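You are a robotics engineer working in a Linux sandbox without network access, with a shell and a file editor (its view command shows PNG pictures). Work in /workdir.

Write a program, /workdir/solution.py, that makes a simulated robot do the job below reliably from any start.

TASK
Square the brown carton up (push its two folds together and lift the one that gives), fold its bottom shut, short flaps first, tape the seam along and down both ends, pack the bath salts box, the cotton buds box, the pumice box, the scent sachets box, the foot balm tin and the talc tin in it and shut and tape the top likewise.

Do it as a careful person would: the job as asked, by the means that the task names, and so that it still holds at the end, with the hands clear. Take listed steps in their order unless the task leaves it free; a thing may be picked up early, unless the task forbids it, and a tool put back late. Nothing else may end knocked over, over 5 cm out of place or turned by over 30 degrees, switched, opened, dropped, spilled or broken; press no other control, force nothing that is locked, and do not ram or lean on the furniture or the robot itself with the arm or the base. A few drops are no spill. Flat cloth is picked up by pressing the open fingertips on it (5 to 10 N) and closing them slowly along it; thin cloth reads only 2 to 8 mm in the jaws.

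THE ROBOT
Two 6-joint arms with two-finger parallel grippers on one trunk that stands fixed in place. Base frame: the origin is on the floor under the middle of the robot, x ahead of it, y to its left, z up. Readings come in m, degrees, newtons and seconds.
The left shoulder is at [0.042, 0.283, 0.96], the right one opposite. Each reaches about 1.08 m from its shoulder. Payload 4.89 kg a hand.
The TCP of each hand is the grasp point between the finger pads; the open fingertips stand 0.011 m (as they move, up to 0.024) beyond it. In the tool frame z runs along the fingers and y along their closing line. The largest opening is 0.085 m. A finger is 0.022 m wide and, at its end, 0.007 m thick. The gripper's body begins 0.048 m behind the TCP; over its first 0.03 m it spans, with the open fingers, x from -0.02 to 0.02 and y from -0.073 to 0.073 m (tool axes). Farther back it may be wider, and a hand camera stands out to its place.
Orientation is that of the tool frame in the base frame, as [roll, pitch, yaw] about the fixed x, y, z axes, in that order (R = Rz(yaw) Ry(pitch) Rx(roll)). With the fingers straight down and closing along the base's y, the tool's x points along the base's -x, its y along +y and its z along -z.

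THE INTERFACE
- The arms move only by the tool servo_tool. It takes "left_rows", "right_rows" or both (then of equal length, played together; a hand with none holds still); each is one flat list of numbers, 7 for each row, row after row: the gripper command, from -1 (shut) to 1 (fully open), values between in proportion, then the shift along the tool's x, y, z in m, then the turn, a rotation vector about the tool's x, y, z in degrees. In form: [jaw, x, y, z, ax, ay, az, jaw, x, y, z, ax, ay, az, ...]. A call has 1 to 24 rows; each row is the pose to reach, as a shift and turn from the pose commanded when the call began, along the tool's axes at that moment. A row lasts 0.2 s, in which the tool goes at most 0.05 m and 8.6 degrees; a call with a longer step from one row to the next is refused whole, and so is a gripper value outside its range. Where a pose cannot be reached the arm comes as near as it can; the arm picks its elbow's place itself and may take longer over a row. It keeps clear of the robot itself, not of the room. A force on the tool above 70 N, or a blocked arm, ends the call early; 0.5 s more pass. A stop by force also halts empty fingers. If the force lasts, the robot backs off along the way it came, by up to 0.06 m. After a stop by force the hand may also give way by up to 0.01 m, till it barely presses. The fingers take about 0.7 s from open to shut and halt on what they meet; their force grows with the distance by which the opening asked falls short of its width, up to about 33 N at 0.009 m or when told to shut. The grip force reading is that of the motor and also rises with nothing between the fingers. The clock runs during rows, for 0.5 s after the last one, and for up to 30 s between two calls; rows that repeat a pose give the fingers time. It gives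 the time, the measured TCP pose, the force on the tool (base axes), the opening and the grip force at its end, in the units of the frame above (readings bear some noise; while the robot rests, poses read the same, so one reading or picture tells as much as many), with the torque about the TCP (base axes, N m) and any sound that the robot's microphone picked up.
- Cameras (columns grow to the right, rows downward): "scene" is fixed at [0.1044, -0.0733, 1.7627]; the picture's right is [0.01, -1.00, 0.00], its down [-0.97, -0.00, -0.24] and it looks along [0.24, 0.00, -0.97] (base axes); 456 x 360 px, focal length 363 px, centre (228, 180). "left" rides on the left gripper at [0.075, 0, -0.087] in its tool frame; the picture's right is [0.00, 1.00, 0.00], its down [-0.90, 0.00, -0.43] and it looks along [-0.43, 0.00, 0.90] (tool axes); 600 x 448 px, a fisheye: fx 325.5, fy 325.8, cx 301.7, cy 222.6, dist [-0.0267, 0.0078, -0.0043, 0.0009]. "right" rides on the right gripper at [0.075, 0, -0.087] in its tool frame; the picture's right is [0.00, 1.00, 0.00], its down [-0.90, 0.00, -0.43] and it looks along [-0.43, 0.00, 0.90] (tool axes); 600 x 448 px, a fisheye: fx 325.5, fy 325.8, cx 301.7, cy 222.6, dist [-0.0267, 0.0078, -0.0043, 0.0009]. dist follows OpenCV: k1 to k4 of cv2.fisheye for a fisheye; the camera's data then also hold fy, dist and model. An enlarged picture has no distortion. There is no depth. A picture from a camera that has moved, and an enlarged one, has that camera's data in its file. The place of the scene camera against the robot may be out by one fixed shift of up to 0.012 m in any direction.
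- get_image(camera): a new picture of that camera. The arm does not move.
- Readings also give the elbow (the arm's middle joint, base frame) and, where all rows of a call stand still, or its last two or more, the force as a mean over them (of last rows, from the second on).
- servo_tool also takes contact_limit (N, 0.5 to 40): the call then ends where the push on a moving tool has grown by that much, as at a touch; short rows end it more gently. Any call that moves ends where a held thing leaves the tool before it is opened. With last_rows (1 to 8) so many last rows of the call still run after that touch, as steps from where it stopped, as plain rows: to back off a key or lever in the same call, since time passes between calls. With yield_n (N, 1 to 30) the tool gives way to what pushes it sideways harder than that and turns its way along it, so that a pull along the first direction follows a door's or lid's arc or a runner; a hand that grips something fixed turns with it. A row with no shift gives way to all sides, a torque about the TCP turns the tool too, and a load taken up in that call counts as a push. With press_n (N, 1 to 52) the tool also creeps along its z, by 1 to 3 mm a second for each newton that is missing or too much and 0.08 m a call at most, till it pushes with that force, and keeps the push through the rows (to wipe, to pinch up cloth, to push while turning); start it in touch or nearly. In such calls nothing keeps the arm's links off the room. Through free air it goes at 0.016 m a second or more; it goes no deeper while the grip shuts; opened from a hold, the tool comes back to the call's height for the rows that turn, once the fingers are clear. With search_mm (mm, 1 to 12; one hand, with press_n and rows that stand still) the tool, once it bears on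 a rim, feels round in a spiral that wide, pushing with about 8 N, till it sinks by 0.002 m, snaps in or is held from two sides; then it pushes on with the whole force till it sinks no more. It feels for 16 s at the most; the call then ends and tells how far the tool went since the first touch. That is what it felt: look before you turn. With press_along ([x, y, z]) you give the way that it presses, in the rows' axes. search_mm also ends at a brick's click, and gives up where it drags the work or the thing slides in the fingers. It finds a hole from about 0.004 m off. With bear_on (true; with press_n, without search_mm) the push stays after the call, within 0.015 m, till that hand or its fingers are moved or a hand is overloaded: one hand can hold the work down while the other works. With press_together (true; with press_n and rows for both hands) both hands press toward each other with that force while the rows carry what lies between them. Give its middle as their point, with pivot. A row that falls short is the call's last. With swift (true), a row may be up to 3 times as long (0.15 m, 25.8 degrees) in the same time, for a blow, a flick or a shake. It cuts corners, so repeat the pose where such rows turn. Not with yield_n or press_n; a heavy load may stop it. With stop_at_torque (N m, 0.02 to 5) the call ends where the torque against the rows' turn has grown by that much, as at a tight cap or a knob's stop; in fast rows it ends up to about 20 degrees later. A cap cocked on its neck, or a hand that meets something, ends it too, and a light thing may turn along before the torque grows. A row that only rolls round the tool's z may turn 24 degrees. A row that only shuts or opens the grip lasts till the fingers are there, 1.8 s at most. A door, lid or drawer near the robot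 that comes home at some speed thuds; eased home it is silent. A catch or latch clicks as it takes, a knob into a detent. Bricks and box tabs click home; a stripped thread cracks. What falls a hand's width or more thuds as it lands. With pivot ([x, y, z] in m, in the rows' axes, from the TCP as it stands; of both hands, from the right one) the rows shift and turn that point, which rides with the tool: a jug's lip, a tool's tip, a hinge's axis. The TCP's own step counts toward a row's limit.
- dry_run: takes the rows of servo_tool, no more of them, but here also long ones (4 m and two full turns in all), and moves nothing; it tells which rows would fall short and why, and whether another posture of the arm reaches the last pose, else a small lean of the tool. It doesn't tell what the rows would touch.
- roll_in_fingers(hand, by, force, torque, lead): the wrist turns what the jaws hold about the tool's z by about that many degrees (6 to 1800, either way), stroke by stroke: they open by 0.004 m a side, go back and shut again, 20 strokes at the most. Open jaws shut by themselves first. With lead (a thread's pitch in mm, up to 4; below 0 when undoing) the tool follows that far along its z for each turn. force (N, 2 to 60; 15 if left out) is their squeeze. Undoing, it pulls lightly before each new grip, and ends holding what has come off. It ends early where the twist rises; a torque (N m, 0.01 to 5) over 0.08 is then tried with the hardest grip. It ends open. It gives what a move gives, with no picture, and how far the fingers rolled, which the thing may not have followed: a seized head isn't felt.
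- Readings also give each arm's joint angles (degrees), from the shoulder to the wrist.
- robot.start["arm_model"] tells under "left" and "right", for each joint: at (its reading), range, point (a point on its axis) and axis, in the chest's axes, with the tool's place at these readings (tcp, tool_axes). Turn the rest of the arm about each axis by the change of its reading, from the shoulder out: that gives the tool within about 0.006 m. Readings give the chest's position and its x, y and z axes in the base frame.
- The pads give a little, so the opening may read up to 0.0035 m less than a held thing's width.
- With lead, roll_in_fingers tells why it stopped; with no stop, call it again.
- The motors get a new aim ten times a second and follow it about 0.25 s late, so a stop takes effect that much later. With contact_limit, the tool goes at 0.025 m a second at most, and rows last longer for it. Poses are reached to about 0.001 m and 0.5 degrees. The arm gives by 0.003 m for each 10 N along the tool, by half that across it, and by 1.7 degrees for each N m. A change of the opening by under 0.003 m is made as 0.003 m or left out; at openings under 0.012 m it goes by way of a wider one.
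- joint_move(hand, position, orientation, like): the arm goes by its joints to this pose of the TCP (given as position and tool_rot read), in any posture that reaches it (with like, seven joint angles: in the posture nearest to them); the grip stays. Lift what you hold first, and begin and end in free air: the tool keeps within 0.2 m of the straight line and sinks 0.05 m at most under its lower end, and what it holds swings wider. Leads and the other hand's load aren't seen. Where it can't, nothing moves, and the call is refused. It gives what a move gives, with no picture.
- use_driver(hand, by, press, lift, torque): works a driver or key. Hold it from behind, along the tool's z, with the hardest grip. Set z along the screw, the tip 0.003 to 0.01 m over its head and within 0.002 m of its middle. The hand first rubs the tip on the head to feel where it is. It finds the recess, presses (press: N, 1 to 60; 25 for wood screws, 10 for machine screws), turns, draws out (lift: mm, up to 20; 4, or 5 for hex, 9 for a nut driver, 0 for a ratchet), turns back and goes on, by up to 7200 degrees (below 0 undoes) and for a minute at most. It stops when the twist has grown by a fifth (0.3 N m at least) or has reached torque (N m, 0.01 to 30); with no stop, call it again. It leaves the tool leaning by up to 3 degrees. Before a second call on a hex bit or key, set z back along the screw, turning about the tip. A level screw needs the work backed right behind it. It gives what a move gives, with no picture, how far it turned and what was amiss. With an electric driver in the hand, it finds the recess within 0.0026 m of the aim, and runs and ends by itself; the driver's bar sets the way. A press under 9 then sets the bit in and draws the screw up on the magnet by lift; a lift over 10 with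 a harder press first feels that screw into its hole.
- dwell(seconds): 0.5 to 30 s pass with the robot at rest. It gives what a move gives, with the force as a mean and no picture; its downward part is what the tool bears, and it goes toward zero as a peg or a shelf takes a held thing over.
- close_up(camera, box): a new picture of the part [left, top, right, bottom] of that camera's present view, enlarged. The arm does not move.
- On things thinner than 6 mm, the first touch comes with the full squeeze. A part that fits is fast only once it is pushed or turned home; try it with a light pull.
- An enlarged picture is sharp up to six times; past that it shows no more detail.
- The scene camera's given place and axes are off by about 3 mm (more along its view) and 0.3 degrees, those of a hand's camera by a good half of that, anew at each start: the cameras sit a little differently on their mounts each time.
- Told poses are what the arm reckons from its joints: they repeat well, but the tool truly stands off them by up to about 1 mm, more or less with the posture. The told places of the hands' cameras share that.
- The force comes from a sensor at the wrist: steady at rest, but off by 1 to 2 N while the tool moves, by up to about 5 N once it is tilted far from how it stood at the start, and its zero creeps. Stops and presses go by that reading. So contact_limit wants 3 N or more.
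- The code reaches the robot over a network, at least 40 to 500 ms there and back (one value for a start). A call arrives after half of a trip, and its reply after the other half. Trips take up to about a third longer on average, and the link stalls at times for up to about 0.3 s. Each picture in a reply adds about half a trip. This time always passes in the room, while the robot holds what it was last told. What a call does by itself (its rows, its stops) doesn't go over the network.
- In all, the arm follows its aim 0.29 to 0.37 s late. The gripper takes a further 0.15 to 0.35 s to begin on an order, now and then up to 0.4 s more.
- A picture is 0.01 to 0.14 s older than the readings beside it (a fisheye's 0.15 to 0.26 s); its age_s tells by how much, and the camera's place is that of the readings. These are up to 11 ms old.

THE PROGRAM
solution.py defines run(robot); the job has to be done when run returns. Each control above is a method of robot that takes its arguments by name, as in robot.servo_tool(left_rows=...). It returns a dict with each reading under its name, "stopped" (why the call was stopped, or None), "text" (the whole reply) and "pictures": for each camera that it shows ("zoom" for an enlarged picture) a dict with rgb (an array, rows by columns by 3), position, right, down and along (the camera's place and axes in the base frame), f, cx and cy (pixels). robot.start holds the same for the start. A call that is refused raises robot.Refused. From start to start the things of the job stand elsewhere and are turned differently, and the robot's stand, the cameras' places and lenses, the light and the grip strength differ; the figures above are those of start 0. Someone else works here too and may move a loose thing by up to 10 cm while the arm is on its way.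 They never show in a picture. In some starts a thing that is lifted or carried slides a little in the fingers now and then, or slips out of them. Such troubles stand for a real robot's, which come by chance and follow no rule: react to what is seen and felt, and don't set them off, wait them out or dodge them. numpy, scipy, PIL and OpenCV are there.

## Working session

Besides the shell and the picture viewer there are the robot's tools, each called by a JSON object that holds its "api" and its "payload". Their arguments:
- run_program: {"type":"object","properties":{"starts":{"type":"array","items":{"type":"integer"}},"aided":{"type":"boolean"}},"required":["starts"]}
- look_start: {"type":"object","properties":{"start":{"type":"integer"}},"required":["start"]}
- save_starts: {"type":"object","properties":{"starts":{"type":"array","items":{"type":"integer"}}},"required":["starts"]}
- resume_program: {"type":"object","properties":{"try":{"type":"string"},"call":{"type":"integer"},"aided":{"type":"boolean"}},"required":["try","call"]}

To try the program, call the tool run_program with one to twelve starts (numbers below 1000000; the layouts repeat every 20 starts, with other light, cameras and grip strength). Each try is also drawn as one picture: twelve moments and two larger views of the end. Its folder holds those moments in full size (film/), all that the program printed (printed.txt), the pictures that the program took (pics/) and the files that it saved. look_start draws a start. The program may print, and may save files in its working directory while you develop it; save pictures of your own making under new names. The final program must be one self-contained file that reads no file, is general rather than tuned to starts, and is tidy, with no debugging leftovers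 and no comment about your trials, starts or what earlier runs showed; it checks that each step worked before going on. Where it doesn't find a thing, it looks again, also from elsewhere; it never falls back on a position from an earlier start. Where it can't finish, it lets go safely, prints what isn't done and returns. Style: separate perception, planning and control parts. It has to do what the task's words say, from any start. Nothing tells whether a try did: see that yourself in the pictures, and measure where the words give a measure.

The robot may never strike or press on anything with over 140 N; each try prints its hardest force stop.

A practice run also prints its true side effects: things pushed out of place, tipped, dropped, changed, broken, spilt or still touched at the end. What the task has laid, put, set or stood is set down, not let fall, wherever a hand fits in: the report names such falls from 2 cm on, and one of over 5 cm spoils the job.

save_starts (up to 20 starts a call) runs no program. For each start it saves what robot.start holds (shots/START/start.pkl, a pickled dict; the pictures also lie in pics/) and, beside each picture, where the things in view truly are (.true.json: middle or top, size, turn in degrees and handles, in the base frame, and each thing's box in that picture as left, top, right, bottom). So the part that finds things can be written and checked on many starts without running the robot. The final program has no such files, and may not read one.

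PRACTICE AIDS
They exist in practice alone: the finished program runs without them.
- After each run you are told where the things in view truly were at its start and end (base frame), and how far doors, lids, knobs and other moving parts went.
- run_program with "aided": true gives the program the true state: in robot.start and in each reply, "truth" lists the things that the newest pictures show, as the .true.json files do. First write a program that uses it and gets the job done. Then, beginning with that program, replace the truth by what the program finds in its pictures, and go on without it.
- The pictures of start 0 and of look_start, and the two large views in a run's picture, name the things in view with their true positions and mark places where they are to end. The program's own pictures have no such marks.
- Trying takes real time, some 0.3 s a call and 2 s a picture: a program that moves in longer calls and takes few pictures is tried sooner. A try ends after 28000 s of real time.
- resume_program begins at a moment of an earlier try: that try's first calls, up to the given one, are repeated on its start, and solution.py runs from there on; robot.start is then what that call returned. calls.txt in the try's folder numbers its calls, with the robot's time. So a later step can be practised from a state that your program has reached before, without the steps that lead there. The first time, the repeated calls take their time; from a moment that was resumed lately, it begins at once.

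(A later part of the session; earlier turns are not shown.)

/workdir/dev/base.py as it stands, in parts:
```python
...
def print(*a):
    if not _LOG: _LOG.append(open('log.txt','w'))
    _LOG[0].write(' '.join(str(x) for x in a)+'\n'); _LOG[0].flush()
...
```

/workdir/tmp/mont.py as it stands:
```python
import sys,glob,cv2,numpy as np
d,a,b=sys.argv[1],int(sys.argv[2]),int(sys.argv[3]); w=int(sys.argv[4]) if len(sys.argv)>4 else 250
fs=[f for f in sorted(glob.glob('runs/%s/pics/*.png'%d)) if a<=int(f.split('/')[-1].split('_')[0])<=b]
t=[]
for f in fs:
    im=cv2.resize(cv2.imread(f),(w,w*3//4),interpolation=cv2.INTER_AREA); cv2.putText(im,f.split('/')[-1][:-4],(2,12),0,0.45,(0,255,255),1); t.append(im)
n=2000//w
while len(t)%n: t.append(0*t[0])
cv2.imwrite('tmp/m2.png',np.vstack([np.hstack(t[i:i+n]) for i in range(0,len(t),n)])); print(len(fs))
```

```bash
cd /workdir && sed -n 2235,2475p solution.py
```

```text
        rig, scene, start = self.rig, self.scene, self.scene.carton
        count = int(max(abs(end.roll - start.roll) / 5, *np.divide(apart(start.frame(), end.frame()), (0.012, 4)))) + 1
        self.come_beside(self.approach(carry_option(start, end, styles), pose())[1])
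        free, squeeze = self.forces(), 0.002
        for _ in range(7):
            _, _, hold, carry, lower, let_go, leave = carry_option(start, end, styles, squeeze, count).phases
            rig.play(hold, step=0.005, rest=2)
            missing = CLASP_FORCE - self.squeeze(free)
            if abs(missing) < 3:
                break
            squeeze += 0.0002 * missing
        else:
            raise Setback("the carton is not between the hands")
        scene.expect(end)
        rig.play(carry)
        rig.play(lower, step=0.002)
        rig.play(let_go, step=0.006)
        rig.play(leave)
        scene.locate_carton()

    def fold_short_flaps(self):
        rig, scene = self.rig, self.scene
        self.make_way(self.closing_steps())
        carton, deepest = scene.carton, self.deepest_fold()
        option = short_flaps_option(-carton.skew if carton.roll % 360 else carton.skew, deepest)
        _, beside, fold, leave = self.approach(self.pick_option(carton.mouth(), [option], CARTON), carton.mouth())
        self.come_beside(beside)
        if rig.play(fold, touch=30):
            raise Setback("the short flaps jam")
        scene.expect(carton.folded(deepest * SPRING_BACK, 0)._replace(skew=0))
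        rig.play(leave)
        scene.locate_carton()
        if not scene.carton.upper()[0]:
            raise Setback("the short flaps stand up again")

    def fold_long_flaps(self):
        rig, scene = self.rig, self.scene
        self.make_way(self.closing_steps()[1:])
        carton = scene.carton
        option = self.pick_option(carton.mouth(), LONG_FLAPS_OPTIONS, CARTON, own=solid(MOUTH))
        _, keep, pinch, fold, cross, push, let_go, press, _ = self.approach(option, carton.mouth())
        scene.confirm_carton()
        if rig.play(keep, step=0.012, touch=35):
            raise Setback("the short flaps do not go down")
        rig.play(pinch, rest=4)
        jammed = rig.play(fold, step=0.01, touch=30) or rig.play(cross, step=0.02, rest=2)
        keeper, = press[0]
        free = rig.force(keeper)
        if (jammed or rig.play(push, step=0.01, touch=30) or rig.play(let_go, step=0.02)
                or rig.play(press, step=0.01, touch=35)):
            raise Setback("the long flaps jam")
        rig.bear(keeper, HOLD_FORCE + free[2])
        scene.expect(carton.folded(85, AJAR))
        rig.back_off(keeper, 0.08 * Z)
        scene.locate_carton()
        if not scene.carton.upper()[1]:
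            raise Setback("the long flaps stand up again")

    def tape(self):
        """Lay a strip over the upper seam and see that it covers it; if not, the step's next try lays another."""
        scene = self.scene
        if scene.carton.upper()[1] < 90:
            self.set_right(GUN)
            self.fit_gun_grip(CARTON)
            self.make_way(self.closing_steps()[2:])
            frame = scene.carton.mouth() @ STROKE
            _, holders, braces = taping_parts(self.gun_grip)
            holder, brace = (self.pick_option(frame, options, CARTON, GUN, own=solid(MOUTH))
                             for options in (holders, braces))
            self.take_gun()
            self.lay_strip(frame, holder, brace)
            self.empty_hands()
        views = scene.locate_carton()
        if scene.carton.upper()[1] < 90 or not scene.taped(views):
            scene.carton, self.misses = scene.carton.folded(85, AJAR), self.misses + 1
            raise Setback("the tape does not cover the seam and both ends")
        self.misses = 0

    def fit_gun_grip(self, *without):
        self.gun_grip, room = plan_gun_grip(self.gun_places(), self.scene.boxes(GUN, *without))
        return room

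    def make_gun_room(self):
        """Shift the carton if it is in the way; tells whether the hand can now take the gun."""
        self.make_way([self.gun_step()])
        return self.fit_gun_grip() > 0

    def take_gun(self):
        """Take the gun by its handle and note how it sits in the fingers."""
        rig, scene = self.rig, self.scene
        option = self.pick_option(scene.frames[GUN], gun_options(self.gun_grip, scene.frames[GUN]), GUN)
        self.approach(option, scene.frames[GUN])
        if not scene.confirm(GUN, "left"):
            raise Setback("the gun has moved")
        place = scene.frames[GUN]
        _, at, tip, lifted = (within(place, phase) for phase in option.phases)
        rig.play([{"left": moved(at[0]["left"], 0.03 * place[:3, 2])}], step=0.02)
        if rig.play(at, step=0.005, touch=8):
            raise Setback("something is in the way at the gun's handle")
        rig.grip("left", 0.0)
        view = View(rig.picture("left"))
        self.gauge = Gauge(view, rig.tool("left") @ self.gun_grip)
        if abs(rig.opening("left") - HANDLE_WIDTH) > 0.003 or self.gauge.slide(view)[0, 3] > MOVED:
            rig.grip("left", 0.055)
            raise Setback("the handle is not well in the fingers")
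        home = self.homes.setdefault(GUN, place)
        self.take_up(GUN, "left", option.load, lambda: self.put_gun_down(filter(upright, (home, place))))
        rig.play(tip)
        rig.play(lifted, step=0.015)

    def gun_as_held(self):
        """The gun's frame in the hand, with any slide since it was taken; routes allow for it from now on."""
        in_hand = self.gun_grip @ self.gauge.slide(View(self.rig.picture("left")))
        self.rig.loads["left"] = carried(in_hand, GUN_BALLS)
        return in_hand

    def gun_within(self, slide, turn):
        """The same, provided that it has slid and turned no farther than that."""
        in_hand = self.gun_as_held()
        if np.greater(apart(self.gun_grip, in_hand), (slide, turn)).any():
            raise Setback("the gun has slid too far in the fingers")
        return in_hand

    def put_gun_down(self, places):
        """Lay the gun at the first of some places that the arm has room for."""
        rig, scene = self.rig, self.scene
        ways = [(place, *choose(place, gun_options(grip, place), scene.boxes()))
                for grip, place in product((self.gun_as_held(), self.gun_grip), places)]
        place, option, _ = max(ways, key=lambda way: min(way[2], 0.001))
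        _, _, tip, lifted = option.phases
        tip = within(place, [raised(row, 0.003) for row in tip[::-1]])
        self.approach(option._replace(phases=[lifted]), place)
        rig.play(tip[:len(tip) // 2], step=0.015)
        rig.play(tip[len(tip) // 2:], touch=25)
        self.put_down(0.055, 0.07)
        scene.frames[GUN] = place

    def hold_down(self, frame, key):
        """Bring the right hand down on the flaps and leave it pressing."""
        free = self.rig.force("right")
        if self.rig.play(within(frame, [{"right": key}]), step=0.012, touch=35):
            raise Setback("the flaps do not go down")
        self.rig.bear("right", HOLD_FORCE + free[2])

    def lay_strip(self, frame, holder, brace):
        """One strip, from low on the first end wall over the seam and down the other end wall."""
        rig, scene = self.rig, self.scene
        self.gun_within(0.025, 12)
        self.approach(holder, frame)
        roller = Roller(rig, frame @ pose(ASIDE[self.misses % len(ASIDE)] * Y), self.gun_within(0.02, 9))
        scene.confirm_carton()
        self.hold_down(frame, holder.style)
        roller.land(FIRST_WALL[0], START_FORCE * X)
        roller.press(FIRST_WALL, START_FORCE * X)
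        roller.go(FIRST_CORNER)
        roller.land(EARLY_SEAM[0], -TOP_FORCE * Z)
        roller.press(EARLY_SEAM, -TOP_FORCE * Z)
        rig.back_off("right", 0.06 * Z)
        ready, shut = moved(brace.style, 0.05 * Z), scene.carton.folded(90, 90)
        rig.travel({"right": inverse("right", frame @ ready.tool, brace.bends["right"])},
                   scene.boxes(CARTON) + [shut.box()], {"right": ready.opening})
        self.hold_down(frame, brace.style)
        roller.press(LATE_SEAM[:-1], -TOP_FORCE * Z)
        roller.refit()
        roller.press(LATE_SEAM[-1:], -TOP_FORCE * Z)
        roller.offset = roller.offset * X
        roller.go(SECOND_CORNER)
        roller.land(SECOND_WALL[0], -END_FORCE * X)
        roller.press(SECOND_WALL, -END_FORCE * X)
        roller.go(TEARING, touch=None)
        scene.expect(shut)
        rig.back_off("right", 0.05 * Z)

    def packing_plan(self, name):
        scene = self.scene
        return plan_packing(name, scene.frames[name], scene.carton, self.packed, scene.boxes(CARTON, name))

    def pack_one(self):
        """Pack the next good that the fingers have room to take."""
        rig, scene = self.rig, self.scene
        self.make_way([self.packing_step()])
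        name = max(self.waiting(),
                   key=lambda name: (min(self.packing_plan(name)[2], 0.004), abs(slot(name, self.packed).side)))
        place, between = self.take_good(name), not slot(name, self.packed).side
        hand, = place.bends
        phases = self.approach(place, scene.carton.frame())
        ready, low, over, _ = (moved(row[hand], opening=rig.aim[hand].opening) for [row] in phases)
        scene.confirm_carton()
        for shift in np.outer((0, 0.006, -0.006), scene.carton.frame()[:3, 0]):
            rig.play([{hand: moved(ready, shift + (rig.aim[hand].tool - ready.tool)[2, 3] * Z)}], step=0.005)
            rig.play([{hand: moved(low, shift)}], step=0.005, touch=5)
            short = (rig.aim[hand].tool - low.tool)[2, 3]
            if short < 0.005:
                break
            rig.back_off(hand, HOVER * Z)
        else:
            raise Setback(f"the {name} does not go down into the carton")
        rig.play([{hand: moved(over, shift * between + 3 * short * Z)}], step=0.003, touch=5)
        if not rig.holds(hand):
            raise Setback(f"the {name} has slipped out of the fingers")
        self.put_down(GOODS[name].size[1] + 0.008, (ready.tool - low.tool)[2, 3])
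        self.packed.append(name)

    def take_good(self, name):
        """Pick a good up; gives the option for placing it."""
        rig, scene, (_, width, height) = self.rig, self.scene, GOODS[name].size
        for _ in range(TRIES):
            pick, place, room = self.packing_plan(name)
            hand, = pick.bends
            if room > 0:
                self.approach(pick, scene.frames[name])
                if scene.confirm(name, hand):
                    break
            else:
                self.slide_free(name, [pick])
            self.set_right(name)
        else:
            raise Setback(f"the {name} does not stay where the fingers have room")
        home = scene.frames[name]
        ready, [at], _ = (within(home, phase) for phase in pick.phases)
        rig.play(ready + [raised(at, height)], step=0.02)
        if rig.play([at], step=0.005, touch=6):
            raise Setback(f"something is in the way at the {name}")
        rig.grip(hand, width - 0.004)
        if not rig.holds(hand):
            rig.grip(hand, at[hand].opening)
            raise Setback(f"the {name} is not in the fingers")

        def put_back():
            self.approach(pick, home)
            rig.play([{hand: moved(at[hand], HOVER * Z, rig.aim[hand].opening)}], step=0.005, touch=5)
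            self.put_down(at[hand].opening, 0.07)
            scene.frames[name] = home

        self.take_up(name, hand, carried(np.linalg.inv(pick.style.tool), good_balls(name)), put_back)
        rig.play([{hand: moved(rig.aim[hand], 0.07 * Z)}], step=0.015)
        return place


def run(robot):
    Job(robot).run()
```

```bash
cd /workdir && python3 tmp/mont.py 089_start165 100 162 400; ls runs/089_start165 runs/089_start165/film
```

```text
19
runs/089_start165:
calls.txt
faces.pkl
film
film.png
pics
printed.txt
solution.py

runs/089_start165/film:
00_0s.png
01_15s.png
02_52s.png
03_69s.png
04_86s.png
05_114s.png
06_146s.png
07_171s.png
08_195s.png
09_236s.png
10_318s.png
11_367s.png
```

View /workdir/tmp/m2.png

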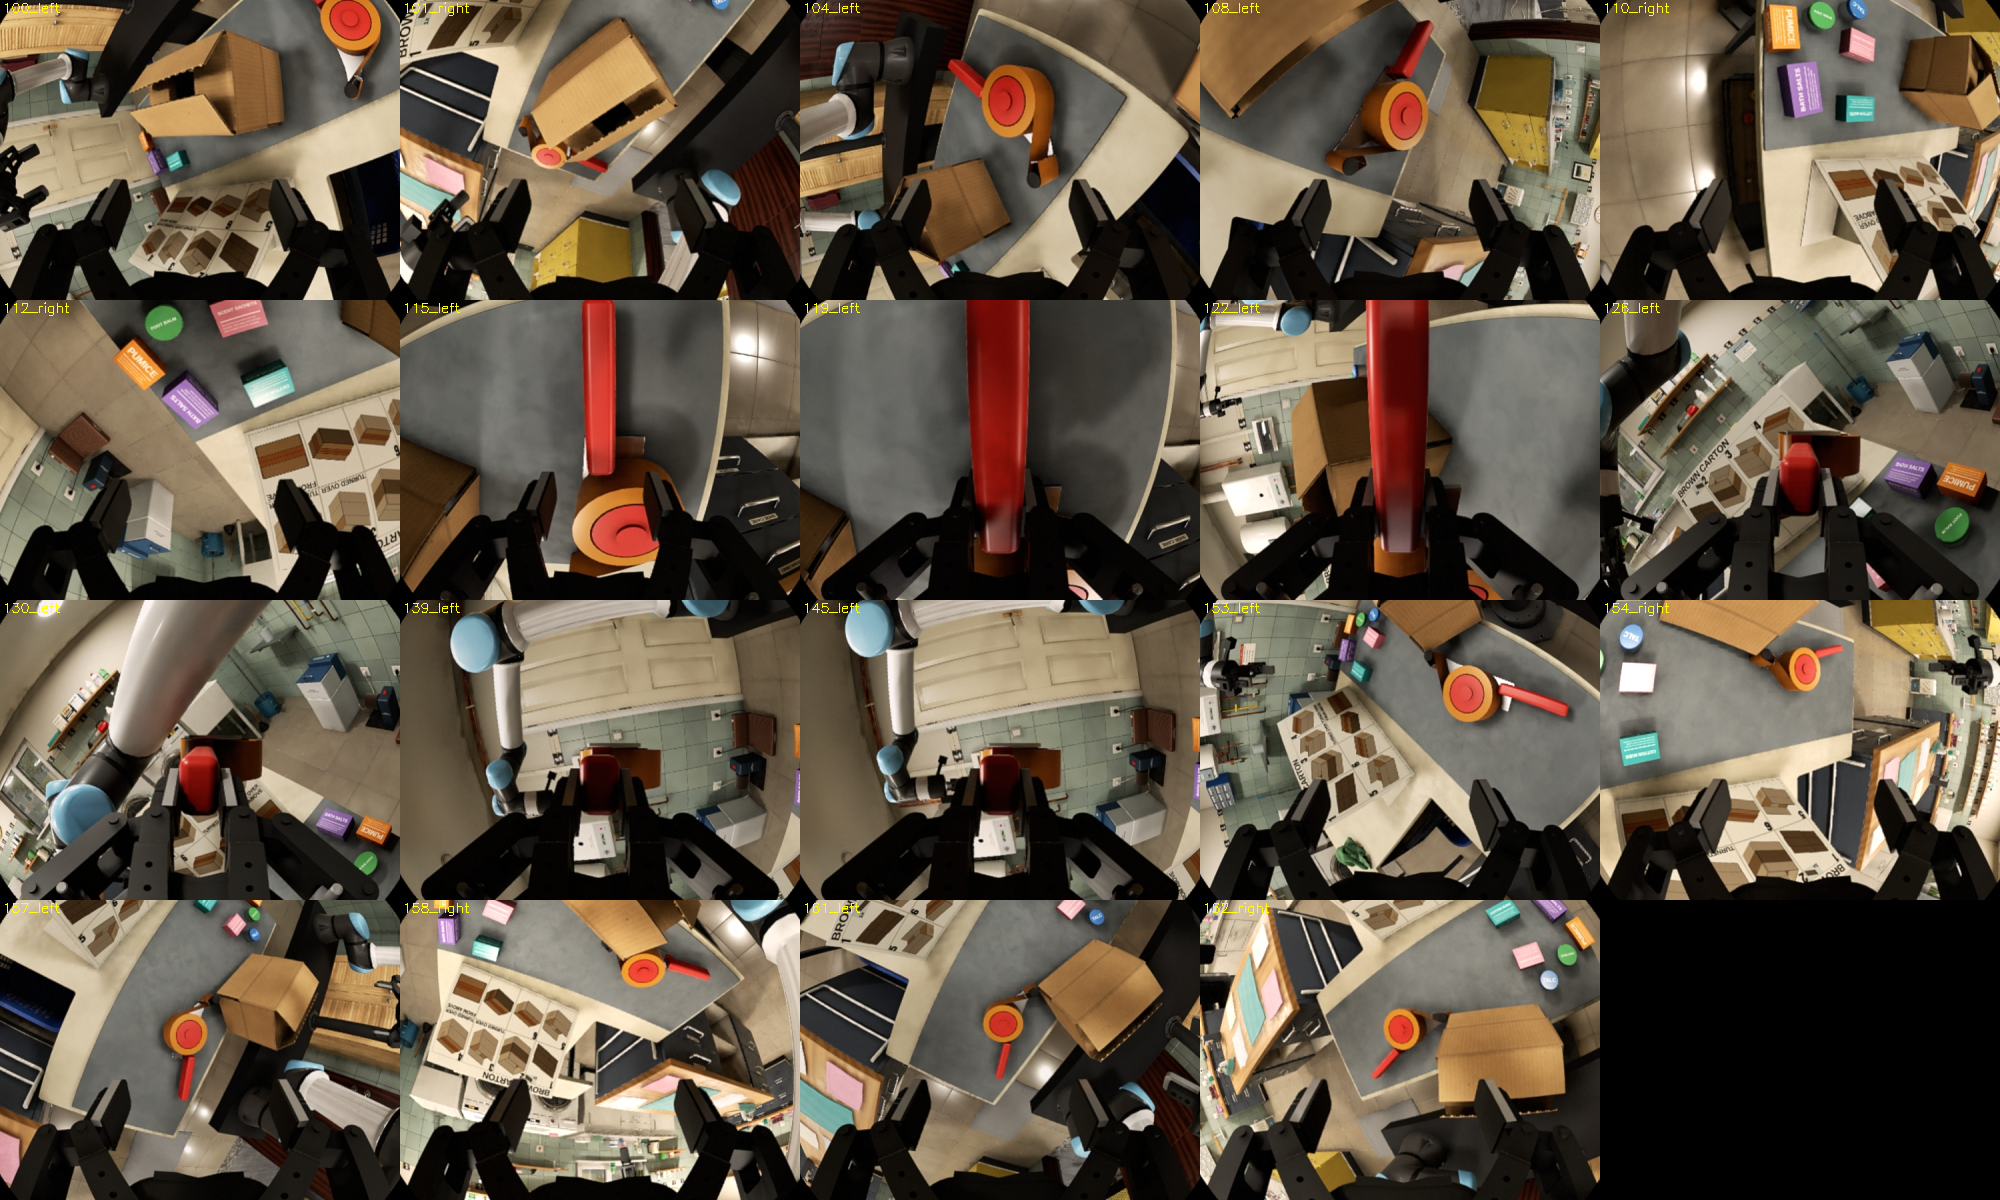

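```bash
cd /workdir && cat > solution.py <<'E'
def run(robot):
    print({k: v for k, v in robot.start.items() if k in ("stopped", "text", "left_position", "left_tool_rot")})
    r = robot.get_image(camera="scene")
    for t in r.get("truth", []) if isinstance(r.get("truth"), list) else [r.get("truth")]:
        print(str(t)[:300])
    robot.get_image(camera="left")
E
```

```text
(no output)
```

{"api": "resume_program", "payload": {"try": "089_start165", "call": 99}}

```text
start 165: the program ran to its end; ended at 260 s after 2 calls; force stops 0; side effects: tape gun is still touched; picture: runs/090_start165/film.png
truly, at the start (base frame, m): brown carton middle [0.444, 0.254, 0.75], turned -90.0 degrees; bath salts box middle [0.525, -0.189, 0.766], turned -170.0 degrees; brown carton inside top [0.4, 0.255, 0.826], turned -90.0 degrees; cotton buds box middle [0.557, -0.069, 0.764], turned -90.0 degrees; pumice box middle [0.43, -0.219, 0.762], turned 6.0 degrees; scent sachets box middle [0.437, -0.064, 0.763], turned 82.0 degrees; foot balm tin middle [0.399, -0.153, 0.763], turned 80.0 degrees; talc tin middle [0.367, -0.079, 0.767], turned -113.0 degrees; brown carton right top flap middle [0.528, 0.069, 0.752], turned to -0.0 degrees (shut 90.0, open 0.0); carton leaflet middle [0.771, 0.047, 0.873], turned -97.0 degrees; brown carton back top flap middle [0.532, 0.104, 0.759], turned to 0.0 degrees (shut 90.0, open 0.0); brown carton right wall middle [0.443, 0.069, 0.752], turned to 2.0 degrees (shut 90.0, open 0.0); brown carton back wall middle [0.443, 0.105, 0.759], turned to 178.0 degrees (shut 90.0, open 0.0); red tape gun middle [0.458, 0.516, 0.777], turned -2.0 degrees; brown carton right bottom flap middle [0.358, 0.07, 0.752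], turned to -0.0 degrees (shut 90.0, open 0.0); brown carton left top flap middle [0.53, 0.289, 0.756], turned to 0.0 degrees (shut 90.0, open 0.0)
truly, at the end (base frame, m): brown carton middle [0.269, 0.148, 0.874], turned -126.0 degrees; bath salts box middle [0.525, -0.189, 0.766], turned -170.0 degrees; brown carton inside top [0.331, 0.103, 0.919], turned -126.0 degrees; cotton buds box middle [0.557, -0.07, 0.764], turned -90.0 degrees; pumice box middle [0.43, -0.219, 0.762], turned 6.0 degrees; scent sachets box middle [0.437, -0.064, 0.763], turned 82.0 degrees; foot balm tin middle [0.399, -0.153, 0.763], turned 80.0 degrees; talc tin middle [0.367, -0.079, 0.767], turned -113.0 degrees; red tape gun middle [0.51, -0.175, 1.087], turned -72.0 degrees; brown carton back bottom flap middle [0.366, 0.07, 0.95], turned to 49.4 degrees (shut 90.0, open 0.0); brown carton back wall middle [0.389, 0.053, 0.874], turned to 92.6 degrees (shut 90.0, open 0.0); brown carton right bottom flap middle [0.287, 0.04, 0.922], turned to 88.7 degrees (shut 90.0, open 0.0); brown carton left bottom flap middle [0.371, 0.161, 0.922], turned to 88.7 degrees (shut 90.0, open 0.0); brown carton front bottom flap middle [0.293, 0.131, 0.95], turned to 49.8 degrees (shut 90.0, open 0.0); brown carton right wall middle [0.263, 0.01, 0.874], turned to 87.4 degrees (shut 90.0, open 0.0); brown carton back top flap middle [0.39, 0.052, 0.786], turned to -0.5 degrees (shut 90.0, open 0.0)
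truly, parts that move: brown carton right top flap turns from 90 (shut) to 0 (open) degrees: -0 at the start, -0 to -0 on the way, -0 at the end; brown carton back top flap turns from 90 (shut) to 0 (open) degrees: 0 at the start, -1.2 to 0.6 on the way, -0.5 at the end; brown carton right wall turns from 90 (shut) to 0 (open) degrees: 2 at the start, 2 to 127.1 on the way, 87.4 at the end; brown carton back wall turns from 90 (shut) to 0 (open) degrees: 178 at the start, 52.9 to 178 on the way, 92.6 at the end; brown carton right bottom flap turns from 90 (shut) to 0 (open) degrees: -0 at the start, -0 to 138.1 on the way, 88.7 at the end; brown carton left top flap turns from 90 (shut) to 0 (open) degrees: 0 at the start, 0 to 0 on the way, 0 at the end; brown carton front top flap turns from 90 (shut) to 0 (open) degrees: 0 at the start, 0 to 1.6 on the way, 1.6 at the end; brown carton left wall turns from 90 (shut) to 0 (open) degrees: 2 at the start, 2 to 127.1 on the way, 87.4 at the end
{'stopped': None, 'text': "time_s: 259.4\nleft_position: [0.4703, -0.0286, 1.1107]\nleft_tool_rot: [-85.9, -1.6, -174.2]\nleft_ft_force: [8.6, 6.3, -3.7]\nleft_wrist_torque: [0.9, 0.06, -1.33]\nleft_opening: 0.0244\nleft_grasp_force: 33.6\nleft_joint angles: [10.6, 6.9, 0.0, 112.4, 43.6, -17.0, -74.7]\nleft_elbow: [0.1091, 0.404, 1.3819]\nright_position: [0.6727, -0.2201, 1.2727]\nright_tool_rot: [-176.5, 27.8, -106.6]\nright_ft_force: [-0.3, -0.3, -0.3]\nright_wrist_torque: [0.07, -0.03, -0.02]\nright_opening: 0.0823\nright_grasp_force: 0.0\nright_joint angles: [-3.9, 10.7, 0.0, 65.9, 87.0, 63.8, -74.0]\nright_elbow: [0.1391, -0.4181, 1.3781]\nleft joints allow a turn about the tool's z of: [100.0, -250.0]\nright joints allow a turn about the tool's z of: [250.0, -100.0]\nchest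 position: [-0.0, 0.0001, 0.96]\nchest axes: [[1.0, 0.0, 0.0], [0.0, 1.0, 0.0], [0.0, 0.0, 1.0]]", 'left_position': [0.4703, -0.0286, 1.1107], 'left_tool_rot': [-85.9, -1.6, -174.2]}
None
```

```bash
cd /workdir && grep -n "^class \|^def \|    def " tmp/solution_v20_final.py | sed -n 60,260p | awk -F'[:(]' '{printf "%s:%s ", $1, $2}' | sed 's/ \+def / /g'
```

```text
507: shown 522:def search 537:class Gauge 543: __init__ 547: colours 550: border 557: readings 566: swing 576: slide 596:def tape_seen 598: shows 611:def find_carton 615: carton_at 645:def finger_length 651:def forward 679:def inverse 683: dot 704:def joint_room 710:def hand_balls 724:def carried 730:def box_gap 740:def ball_gap 748:class Arm 751: __init__ 764: gap 772: own_room 781:def level_room 786:def behind 808:def fingertips 815:def leaning 820:def moved 824:def raised 828:def within 845:def squaring_option 850: row 871:def shoving_option 881:def carrying 893:def clasp 900:def clasp_option 902: row 909:def carry_option 911: at 921:def clasp_styles 932:def flap_axes 937:def short_flaps_option 939: row 956:def long_flaps_option 963: keep 967: pinch 973: push 1021:def gun_in_hand 1027:def gun_hand_spaces 1033:def gun_options 1038: row 1054:def gun_axes 1059:def rolling 1065:def gun_give 1071:def holding 1077:def taping_parts 1081: gun 1084: helped 1108:def good_balls 1114:def good_grip 1121:def pick_option 1127:def slot 1141:def place_options 1159:def drag_options 1174:def tipping 1181:def pinches 1197:def tipping_options 1218:class Setback 1222:class OutOfReach 1226:def samples 1237:def clearance 1269:def choose 1283:def solid 1288:def step_room 1303:def spots 1315:def merit_of 1319:def plan_carry 1350:def plan_clasp 1358:def plan_slide 1370:def plan_tipping 1390:def plan_gun_grip 1397:def plan_packing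 1412:def first_joints 1423:def span 1428:def viewpoint 1450:class Router 1456: __init__ 1463: gaps 1476: free 1484: line 1487: advance 1493: route 1515: shortened 1532:class Rig 1535: __init__ 1540: tool 1544: joints 1547: force 1550: opening 1553: holds 1556: arm 1559: free_share 1567: settle 1572: send 1574: numbers 1586: paced 1598: play 1616: grip 1619: bear 1625: back_off 1633: travel 1646: follow 1669: picture 1672: view 1676:class Roller 1679: __init__ 1684: go 1692: land 1705: pried 1708: refit 1714: press 1737:class Scene 1740: __init__ 1748: boxes 1757: nearer_hand 1760: expect 1763: view 1775: look 1787: survey 1806: overlook 1817: scan 1822: inspect 1836: locate 1847: sifted 1855: near 1860: seek 1865: review 1873: take_stock 1883: confirm 1892: locate_carton 1904: confirm_carton 1911: taped 1935:class Job 1936: __init__ 1945: run 1969: attempt 1985: get_clear 1996: empty_hands 2006: set_right 2025: slide_free 2033: tip_over 2047: pick_option 2054: approach 2061: come_beside 2066: forces 2069: squeeze 2074: take_up 2079: let_go 2084: put_down 2093: deepest_fold 2097: closing_steps 2103: gun_places 2106: gun_step 2110: waiting 2113: packing_step 2120: turning_step 2126: make_way 2138: survey 2142: square 2161: square_again 2177: fold_hands 2181: bend_up 2195: drag 2210: turn 2233: carry 2255: fold_short_flaps 2270: fold_long_flaps 2293: tape 2313: fit_gun_grip 2317: make_gun_room 2322: take_gun 2345: gun_as_held 2351: gun_within 2358: put_gun_down 2372: hold_down 2379: lay_strip 2408: packing_plan 2412: pack_one 2438: take_good 2463: put_back 2474:def run 
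```

```bash
cd /workdir && cp tmp/solution_v20_final.py solution.py && python3 tmp/mont.py 090_start165 0 400 660; sed -n 705,806p solution.py; sed -n 1448,1675p solution.py
```

```text
2
    """What is left before a joint meets its limit; a degree counts as two millimetres."""
    return 0.002 * np.nan_to_num(np.minimum(joints - JOINT_LOW, JOINT_HIGH - joints).min(-1), nan=-90)


@lru_cache(maxsize=None)
def hand_balls(opening):
    """Balls (x, y, z, radius in tool axes) that cover a hand; its fingers come last."""
    half, tip = opening / 2, finger_length(opening)
    knuckle = np.array([np.interp(opening, [0, 0.05], [0.054, 0.061]),
                        np.interp(opening, [0, 0.05, MOST_OPEN], [-0.066, -0.079, -0.089])])
    link = np.linspace(knuckle, (half + 0.023, tip - 0.051), 3)
    balls = [(0, 0, -0.16, 0.039), (0, 0, -0.125, 0.039), (0.08, 0, -0.1, 0.021), (0.052, 0, -0.117, 0.01),
             (-0.04, 0, -0.095, 0.018), (-0.04, 0, -0.112, 0.018), (0, 0.02, -0.078, 0.021), (0, -0.02, -0.078, 0.021)]
    balls += [(x, side * y, z, 0.008) for x in (-0.008, 0.008) for side in (1, -1) for y, z in link]
    balls += [(x, side * (half + y), tip - back, r) for x in (-0.005, 0.005) for side in (1, -1)
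              for y, back, r in ((0.0065, 0.034, 0.007), (0.0065, 0.019, 0.007), (0.004, 0.005, 0.005))]
    return np.array(balls)


def carried(frames, balls):
    """Balls, given as x, y, z and radius, as some frames carry them."""
    points = apply(frames, balls[..., :3])
    return np.concatenate([points, np.broadcast_to(balls[..., 3:], points.shape[:-1] + (1,))], -1)


def box_gap(balls, boxes):
    """Least gap between a set of balls and some boxes, for each row of balls."""
    gap = np.full(balls.shape[:-2], np.inf)
    for box in boxes:
        over = np.abs(apply(np.linalg.inv(box.frame), balls[..., :3])) - box.half
        distance = np.linalg.norm(np.maximum(over, 0), axis=-1) + np.minimum(over.max(-1), 0)
        gap = np.minimum(gap, (distance - balls[..., 3]).min(-1, initial=np.inf))
    return gap


def ball_gap(first, second):
    """Least gap between two sets of balls, for each row of them."""
    first, second = np.float32(first), np.float32(second)
    a, b = first[..., :3], second[..., :3]
    square = (a * a).sum(-1)[..., None] + (b * b).sum(-1)[..., None, :] - 2 * a @ np.swapaxes(b, -1, -2)
    return (np.sqrt(np.maximum(square, 0)) - first[..., 3:] - second[..., None, :, 3]).min((-1, -2))


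class Arm:
    """One arm in a number of postures, as balls. A load is given as balls in the tool's axes."""

    def __init__(self, hand, joints, openings, load=None):
        tools, links, self.hull = forward(hand, np.nan_to_num(joints))
        self.joints, self.tools = joints, tools
        self.links = np.concatenate([
            np.insert(np.moveaxis(np.linspace(start, end, count), 0, -2), 3, radius + LINK_MARGIN, -1)
            for start, end, radius, count in links], -2)
        self.end = carried(tools, np.array([hand_balls(round(opening, 3)) for opening in np.ravel(openings).tolist()]))
        self.body = np.concatenate([self.links, self.end[:, PALM]], -2)
        if load is not None:
            self.end = np.concatenate([self.end, carried(tools, load)], -2)
        self.balls = np.concatenate([self.links, self.end], -2)
        self.wide = carried(tools, hand_balls(MOST_OPEN))

    def gap(self, other):
        """The robot itself takes its fingers for open and its upper arms for boxes."""
        gaps = [ball_gap(self.balls, other.balls)]
        for one, two in ((self, other), (other, self)):
            gaps += [ball_gap(one.wide, two.links), box_gap(one.links[:, FROM_ELBOW], [two.hull]),
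                     box_gap(one.wide, [two.hull]) - LINK_MARGIN]
        return np.minimum.reduce(gaps)

    def own_room(self):
        """Clearance from its joints' limits, from itself and from the trunk."""
        return np.minimum.reduce([
            joint_room(self.joints),
            ball_gap(self.end, self.links[:, :35]) + LINK_MARGIN,       # hand and arm
            ball_gap(self.links[:, 35:], self.links[:, :13]),           # wrist and shoulder
            box_gap(self.balls[:, FROM_ELBOW], TRUNK)])


def level_room(balls):
    """Clearance from the level of the board."""
    return (balls[..., 2] - balls[..., 3]).min(-1) - BOARD_Z


def behind(board, frames):
    """The space behind the work, with the leaflet and the worktop at the left, but not where a good stands."""
    places = [y for frame in frames for x, y in [(np.linalg.inv(board) @ frame)[:2, 3]] if x > BOARD_HALF[0] and y < 0]
    ends = np.array([max(places, default=-0.52) + 0.06, 0.2])
    middle, half = board @ pose(ends.mean() * Y), np.ptp(ends) / 2
    return [Box(middle @ pose((0.2425, 0, 0.1245)) @ turned(Y, 27) @ pose(0.04 * X), np.array([0.04, half, 0.149])),
            Box(middle @ pose((0.38, 0, 0.122)), np.array([0.07, half, 0.135])),
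            Box(board @ pose((0.625, 0.955, -0.09)), np.array([0.4, 0.5, 0.2]))]


# ======================================================================================
# Planning: the hand poses of each step, in the frame of the thing worked on
# ======================================================================================

Key = namedtuple("Key", "tool opening")

# One way to do a step. phases is a list of lists of rows; a row gives a Key for one hand or both.
# bends tells for each hand which way its wrist is bent, load what the left hand holds.
Option = namedtuple("Option", "phases bends style load", defaults=(None, None))
UNBENT = {"left": 1, "right": 1}

# ---- Routes

class Router:
    """Finds a free way between two postures of both arms, each given as 2 x 6 joint angles.

    With on_edge, the left hand stays near level, as the gun in it must. With a board, loads stay over it.
    """

    def __init__(self, start, goal, openings, loads, on_edge, boxes, board=None):
        self.ends, self.boxes, self.board = np.array([start, goal]), boxes, board
        self.openings, self.loads, self.on_edge = openings, loads, on_edge
        if not np.isfinite(self.ends).all():
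            raise Setback("a pose is out of the arms' reach")
        self.at_ends, self.wanted = self.gaps(self.ends), PLENTY

    def gaps(self, postures):
        """For each posture, each arm's clearance from itself, the things and the board, then that between the arms."""
        arms = [Arm(hand, postures[:, i], self.openings[hand], self.loads[hand]) for i, hand in enumerate(HANDS)]
        gaps = [gap for arm in arms for gap in (arm.own_room(), box_gap(arm.balls, self.boxes), level_room(arm.balls))]
        if self.on_edge:
            gaps[0] = np.minimum(gaps[0], PLENTY + 0.3 * (cos(GUN_TIP - 3) - np.abs(arms[0].tools[:, 2, 2])))
        for i, load in enumerate(self.loads[hand] for hand in HANDS):
            if load is not None and self.board is not None:
                middle = apply(np.linalg.inv(self.board) @ arms[i].tools, load[:, :3]).mean(1)
                inside = (BOARD_HALF + 0.015 - np.abs(middle[:, :2])).min(-1)
                gaps[3 * i + 2] = np.minimum(gaps[3 * i + 2], 0.3 * inside)
        return np.column_stack(gaps + [arms[0].gap(arms[1])])

    def free(self, postures):
        """Near the ends, hardly more clearance is asked for than there is at the ends themselves."""
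        away = span(postures[:, None], self.ends)
        away = np.concatenate([np.repeat(away, 3, -1), away.max(-1, keepdims=True)], -1)
        needed = np.minimum(self.wanted, (self.at_ends - 0.003 + 5 * self.wanted * away).min(1))
        return (self.gaps(postures) > needed).all(-1)

    @staticmethod
    def line(first, second, step=0.02):
        return np.linspace(first, second, int(span(first, second).max() / step) + 2)[1:]

    def advance(self, first, second):
        """The farthest free posture on the line toward second, and whether that is second itself."""
        line = self.line(first, second)
        count = np.argmin(np.append(self.free(line), False))
        return (second, True) if count == len(line) else (line[count - 2] if count > 1 else first, False)

    def route(self):
        """Grow a tree of ways from either end till they meet; then cut the corners."""
        random, trees = np.random.default_rng(0), [[[end]] for end in self.ends]
        spread = np.array([1, 1, 1, 2, 2, 2]) * (span(*self.ends) > 0)[:, None]
        target = self.ends[0]
        for attempt in range(1500):
            self.wanted, chains = np.interp(attempt, (100, 600), (PLENTY, ENOUGH)), []
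            for tree in trees if attempt % 2 == 0 else trees[::-1]:
                chain = min(tree, key=lambda known: span(known[-1], target).sum())
                target, met = self.advance(chain[-1], target)
                chains.append(chain + [target])
                tree.append(chains[-1])
            if met:
                first, second = chains[::1 - 2 * (attempt % 2)]
                return self.shortened(first + second[::-1], random)
            target = self.ends[0] + random.random() * (self.ends[1] - self.ends[0])
            target += random.normal(size=(2, 6)) * spread * random.uniform(3, 35)
            target = np.clip(target, JOINT_LOW, JOINT_HIGH)
        if self.board is None:
            raise Setback("there is no free way for the arms")
        return Router(*self.ends, self.openings, self.loads, self.on_edge, self.boxes).route()

    def shortened(self, corners, random):
        path = np.concatenate([corners[:1]] + [self.line(*pair) for pair in zip(corners, corners[1:])])
        for _ in range(40 * (len(corners) > 5)):
            first, last = np.sort(random.integers(-len(path) // 4, len(path) * 5 // 4, 2).clip(0, len(path) - 1))
            line = self.line(path[first], path[last])
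            if len(line) < last - first and self.free(line).all():
                path = np.concatenate([path[:first + 1], line, path[last + 1:]])
        return path


# ======================================================================================
# Control: the robot
# ======================================================================================

ROW_SHIFT, ROW_TURN, ROWS_A_CALL = 0.04, 8.0, 24


class Rig:
    """The robot's controls in terms of keys, with its latest readings."""

    def __init__(self, robot):
        self.robot, self.reading = robot, robot.start
        self.loads, self.on_edge = dict.fromkeys(HANDS), False
        self.aim = {hand: Key(self.tool(hand), self.opening(hand)) for hand in HANDS}

    def tool(self, hand):
        axes = Rotation.from_euler("xyz", self.reading[hand + "_tool_rot"], degrees=True).as_matrix()
        return pose(self.reading[hand + "_position"], axes)

    def joints(self, hand):
        return np.delete(self.reading[hand + "_joint angles"], 2)

    def force(self, hand):
        return np.array(self.reading[hand + "_ft_force"])

    def opening(self, hand):
        return min(self.reading[hand + "_opening"], MOST_OPEN)

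    def holds(self, hand):
        return self.reading[hand + "_grasp_force"] > 6 and self.opening(hand) > 0.012

    def arm(self, hand):
        return Arm(hand, self.joints(hand)[None], self.opening(hand), self.loads[hand])

    def free_share(self, hand, shift):
        """How much of a shift a hand can make before its arm comes too near to the other."""
        shares = np.linspace(0, 1, 11)
        tools = np.array([pose(share * shift) for share in shares]) @ self.tool(hand)
        joints = inverse(hand, tools, np.sign(self.joints(hand)[4]))
        gaps = Arm(hand, joints, self.opening(hand), self.loads[hand]).gap(self.arm(OTHER[hand]))
        return shares[np.argmin(np.append(gaps >= min(gaps[0], 0) - 0.002, False)) - 1]

    def settle(self, *hands):
        """Take the poses as read for the commanded ones."""
        for hand in hands:
            self.aim[hand] = Key(self.tool(hand), self.aim[hand].opening)

    def send(self, rows, **limits):
        """One call. Gives why it ended early, if so."""
        def numbers(start, key):
            return [2 * key.opening / MOST_OPEN - 1, *np.concatenate(difference(start.tool, key.tool))]

        lists = {hand + "_rows": [float(value) for row in rows for value in numbers(self.aim[hand], row[hand])]
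                 for hand in rows[0]}
        self.reading = self.robot.servo_tool(**lists, **limits)
        self.aim.update(rows[-1])
        stop = self.reading["stopped"] or ("out of reach" if "hand out of reach" in self.reading["text"] else None)
        if stop:
            self.settle(*HANDS)
        return stop

    def paced(self, rows, step, rest):
        """Fill in rows so that none is longer than step, and add some at rest."""
        state = {hand: self.aim[hand] for hand in HANDS if any(hand in row for row in rows)}
        filled = []
        for row in rows:
            row = {**state, **row}
            count = max(max(np.divide(apart(state[hand].tool, row[hand].tool), (step, ROW_TURN))) for hand in row)
            filled += [{hand: Key(blend(state[hand].tool, row[hand].tool, share), row[hand].opening) for hand in row}
                       for share in np.linspace(0, 1, int(count) + 2)[1:]]
            state = row
        return filled + [state] * rest

    def play(self, rows, step=ROW_SHIFT, rest=0, touch=None):
        """Go through rows. With touch, end where the hands meet that force, and tell if they did."""
        limits = {"contact_limit": touch} if touch else {}
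        waiting = self.paced(rows, step, rest)
        while waiting:
            sent, waiting = waiting[:ROWS_A_CALL], waiting[ROWS_A_CALL:]
            stop = self.send(sent, **limits)
            if not stop:
                continue
            lost = re.search(r"row (\d+) \((\w+) hand\): the held thing left", stop)
            if lost and self.loads[lost[2]] is None:        # a hand that only pressed on something left it
                waiting = self.paced(sent[int(lost[1]) - 1:] + waiting, step, 0)
            elif touch and "changed" in stop:
                return True
            else:
                raise (OutOfReach if "out of reach" in self.reading["text"] else Setback)(stop)
        return False

    def grip(self, hand, opening):
        self.play([{hand: moved(self.aim[hand], opening=opening)}], rest=3)

    def bear(self, hand, force):
        """Press down with a hand and leave it pressing; force is as the wrist reads it."""
        along = (self.aim[hand].tool[:3, :3].T @ -Z).tolist()
        self.send([{hand: self.aim[hand]}] * 12, press_n=float(force), press_along=along, bear_on=True)
        self.settle(hand)

    def back_off(self, hand, shift):
        """Take a hand out of touch; empty fingers open a little as they go."""
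        self.settle(hand)
        opening = min(self.aim[hand].opening + 0.005 * (self.loads[hand] is None), MOST_OPEN)
        loose = moved(self.aim[hand], opening=opening)
        self.play([{hand: loose}] * 2 + [{hand: moved(loose, shift)}], step=0.02, rest=2)
        self.settle(hand)

    def travel(self, goals, boxes, openings=None, board=None):
        """Go through free air to joint angles; a hand that holds something keeps its grip."""
        openings = {hand: key.opening if self.loads[hand] is not None else (openings or {}).get(hand, key.opening)
                    for hand, key in self.aim.items()}
        widths = {hand: max(openings[hand], self.opening(hand)) for hand in HANDS}
        for _ in range(5):
            start = np.array([self.joints(hand) for hand in HANDS])
            goal = np.array([goals.get(hand, self.joints(hand)) for hand in HANDS])
            path = Router(start, goal, widths, self.loads, self.on_edge, boxes, board).route()
            if self.follow(path, {hand: openings[hand] for hand in goals}):
                return self.settle(*goals)
        raise Setback("the arms do not follow their route")

    def follow(self, path, openings):
        """Run along a path of postures; tell whether the joints kept to it."""
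        tools = {hand: forward(hand, path[:, HANDS.index(hand)])[0] for hand in openings}
        marks = [0]
        for index in range(1, len(path)):
            beyond = min(index + 1, len(path) - 1)
            lengths = [np.divide(apart(way[marks[-1]], way[beyond]), (ROW_SHIFT, ROW_TURN)).max()
                       for way in tools.values()]
            if index == beyond or max(lengths + [span(path[marks[-1]], path[beyond]).max() / 0.08]) > 1:
                marks.append(index)
        # A wrist may miss its way through the straight posture, so a call ends soon after that.
        crossed = 3 + np.flatnonzero(np.diff(np.sign(path[marks, :, 4]), axis=0).any(-1))
        for part in (leg[first:first + ROWS_A_CALL - 4] for leg in np.split(marks[1:], crossed)
                     for first in range(0, len(leg), ROWS_A_CALL - 4)):
            rows = [{hand: Key(tools[hand][index], openings[hand]) for hand in tools} for index in part]
            try:
                self.play(rows, step=1.2 * ROW_SHIFT, rest=2 * (part[-1] == marks[-1]))
            except OutOfReach:
                return False
            if span(path[part[-1]], [self.joints(hand) for hand in HANDS]).max() > 0.09:
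                return False
        return True

    def picture(self, camera):
        return self.robot.get_image(camera=camera)["pictures"][camera]

    def view(self, camera):
        return View(self.picture(camera), np.concatenate([self.arm(hand).balls[0] for hand in HANDS]))
```

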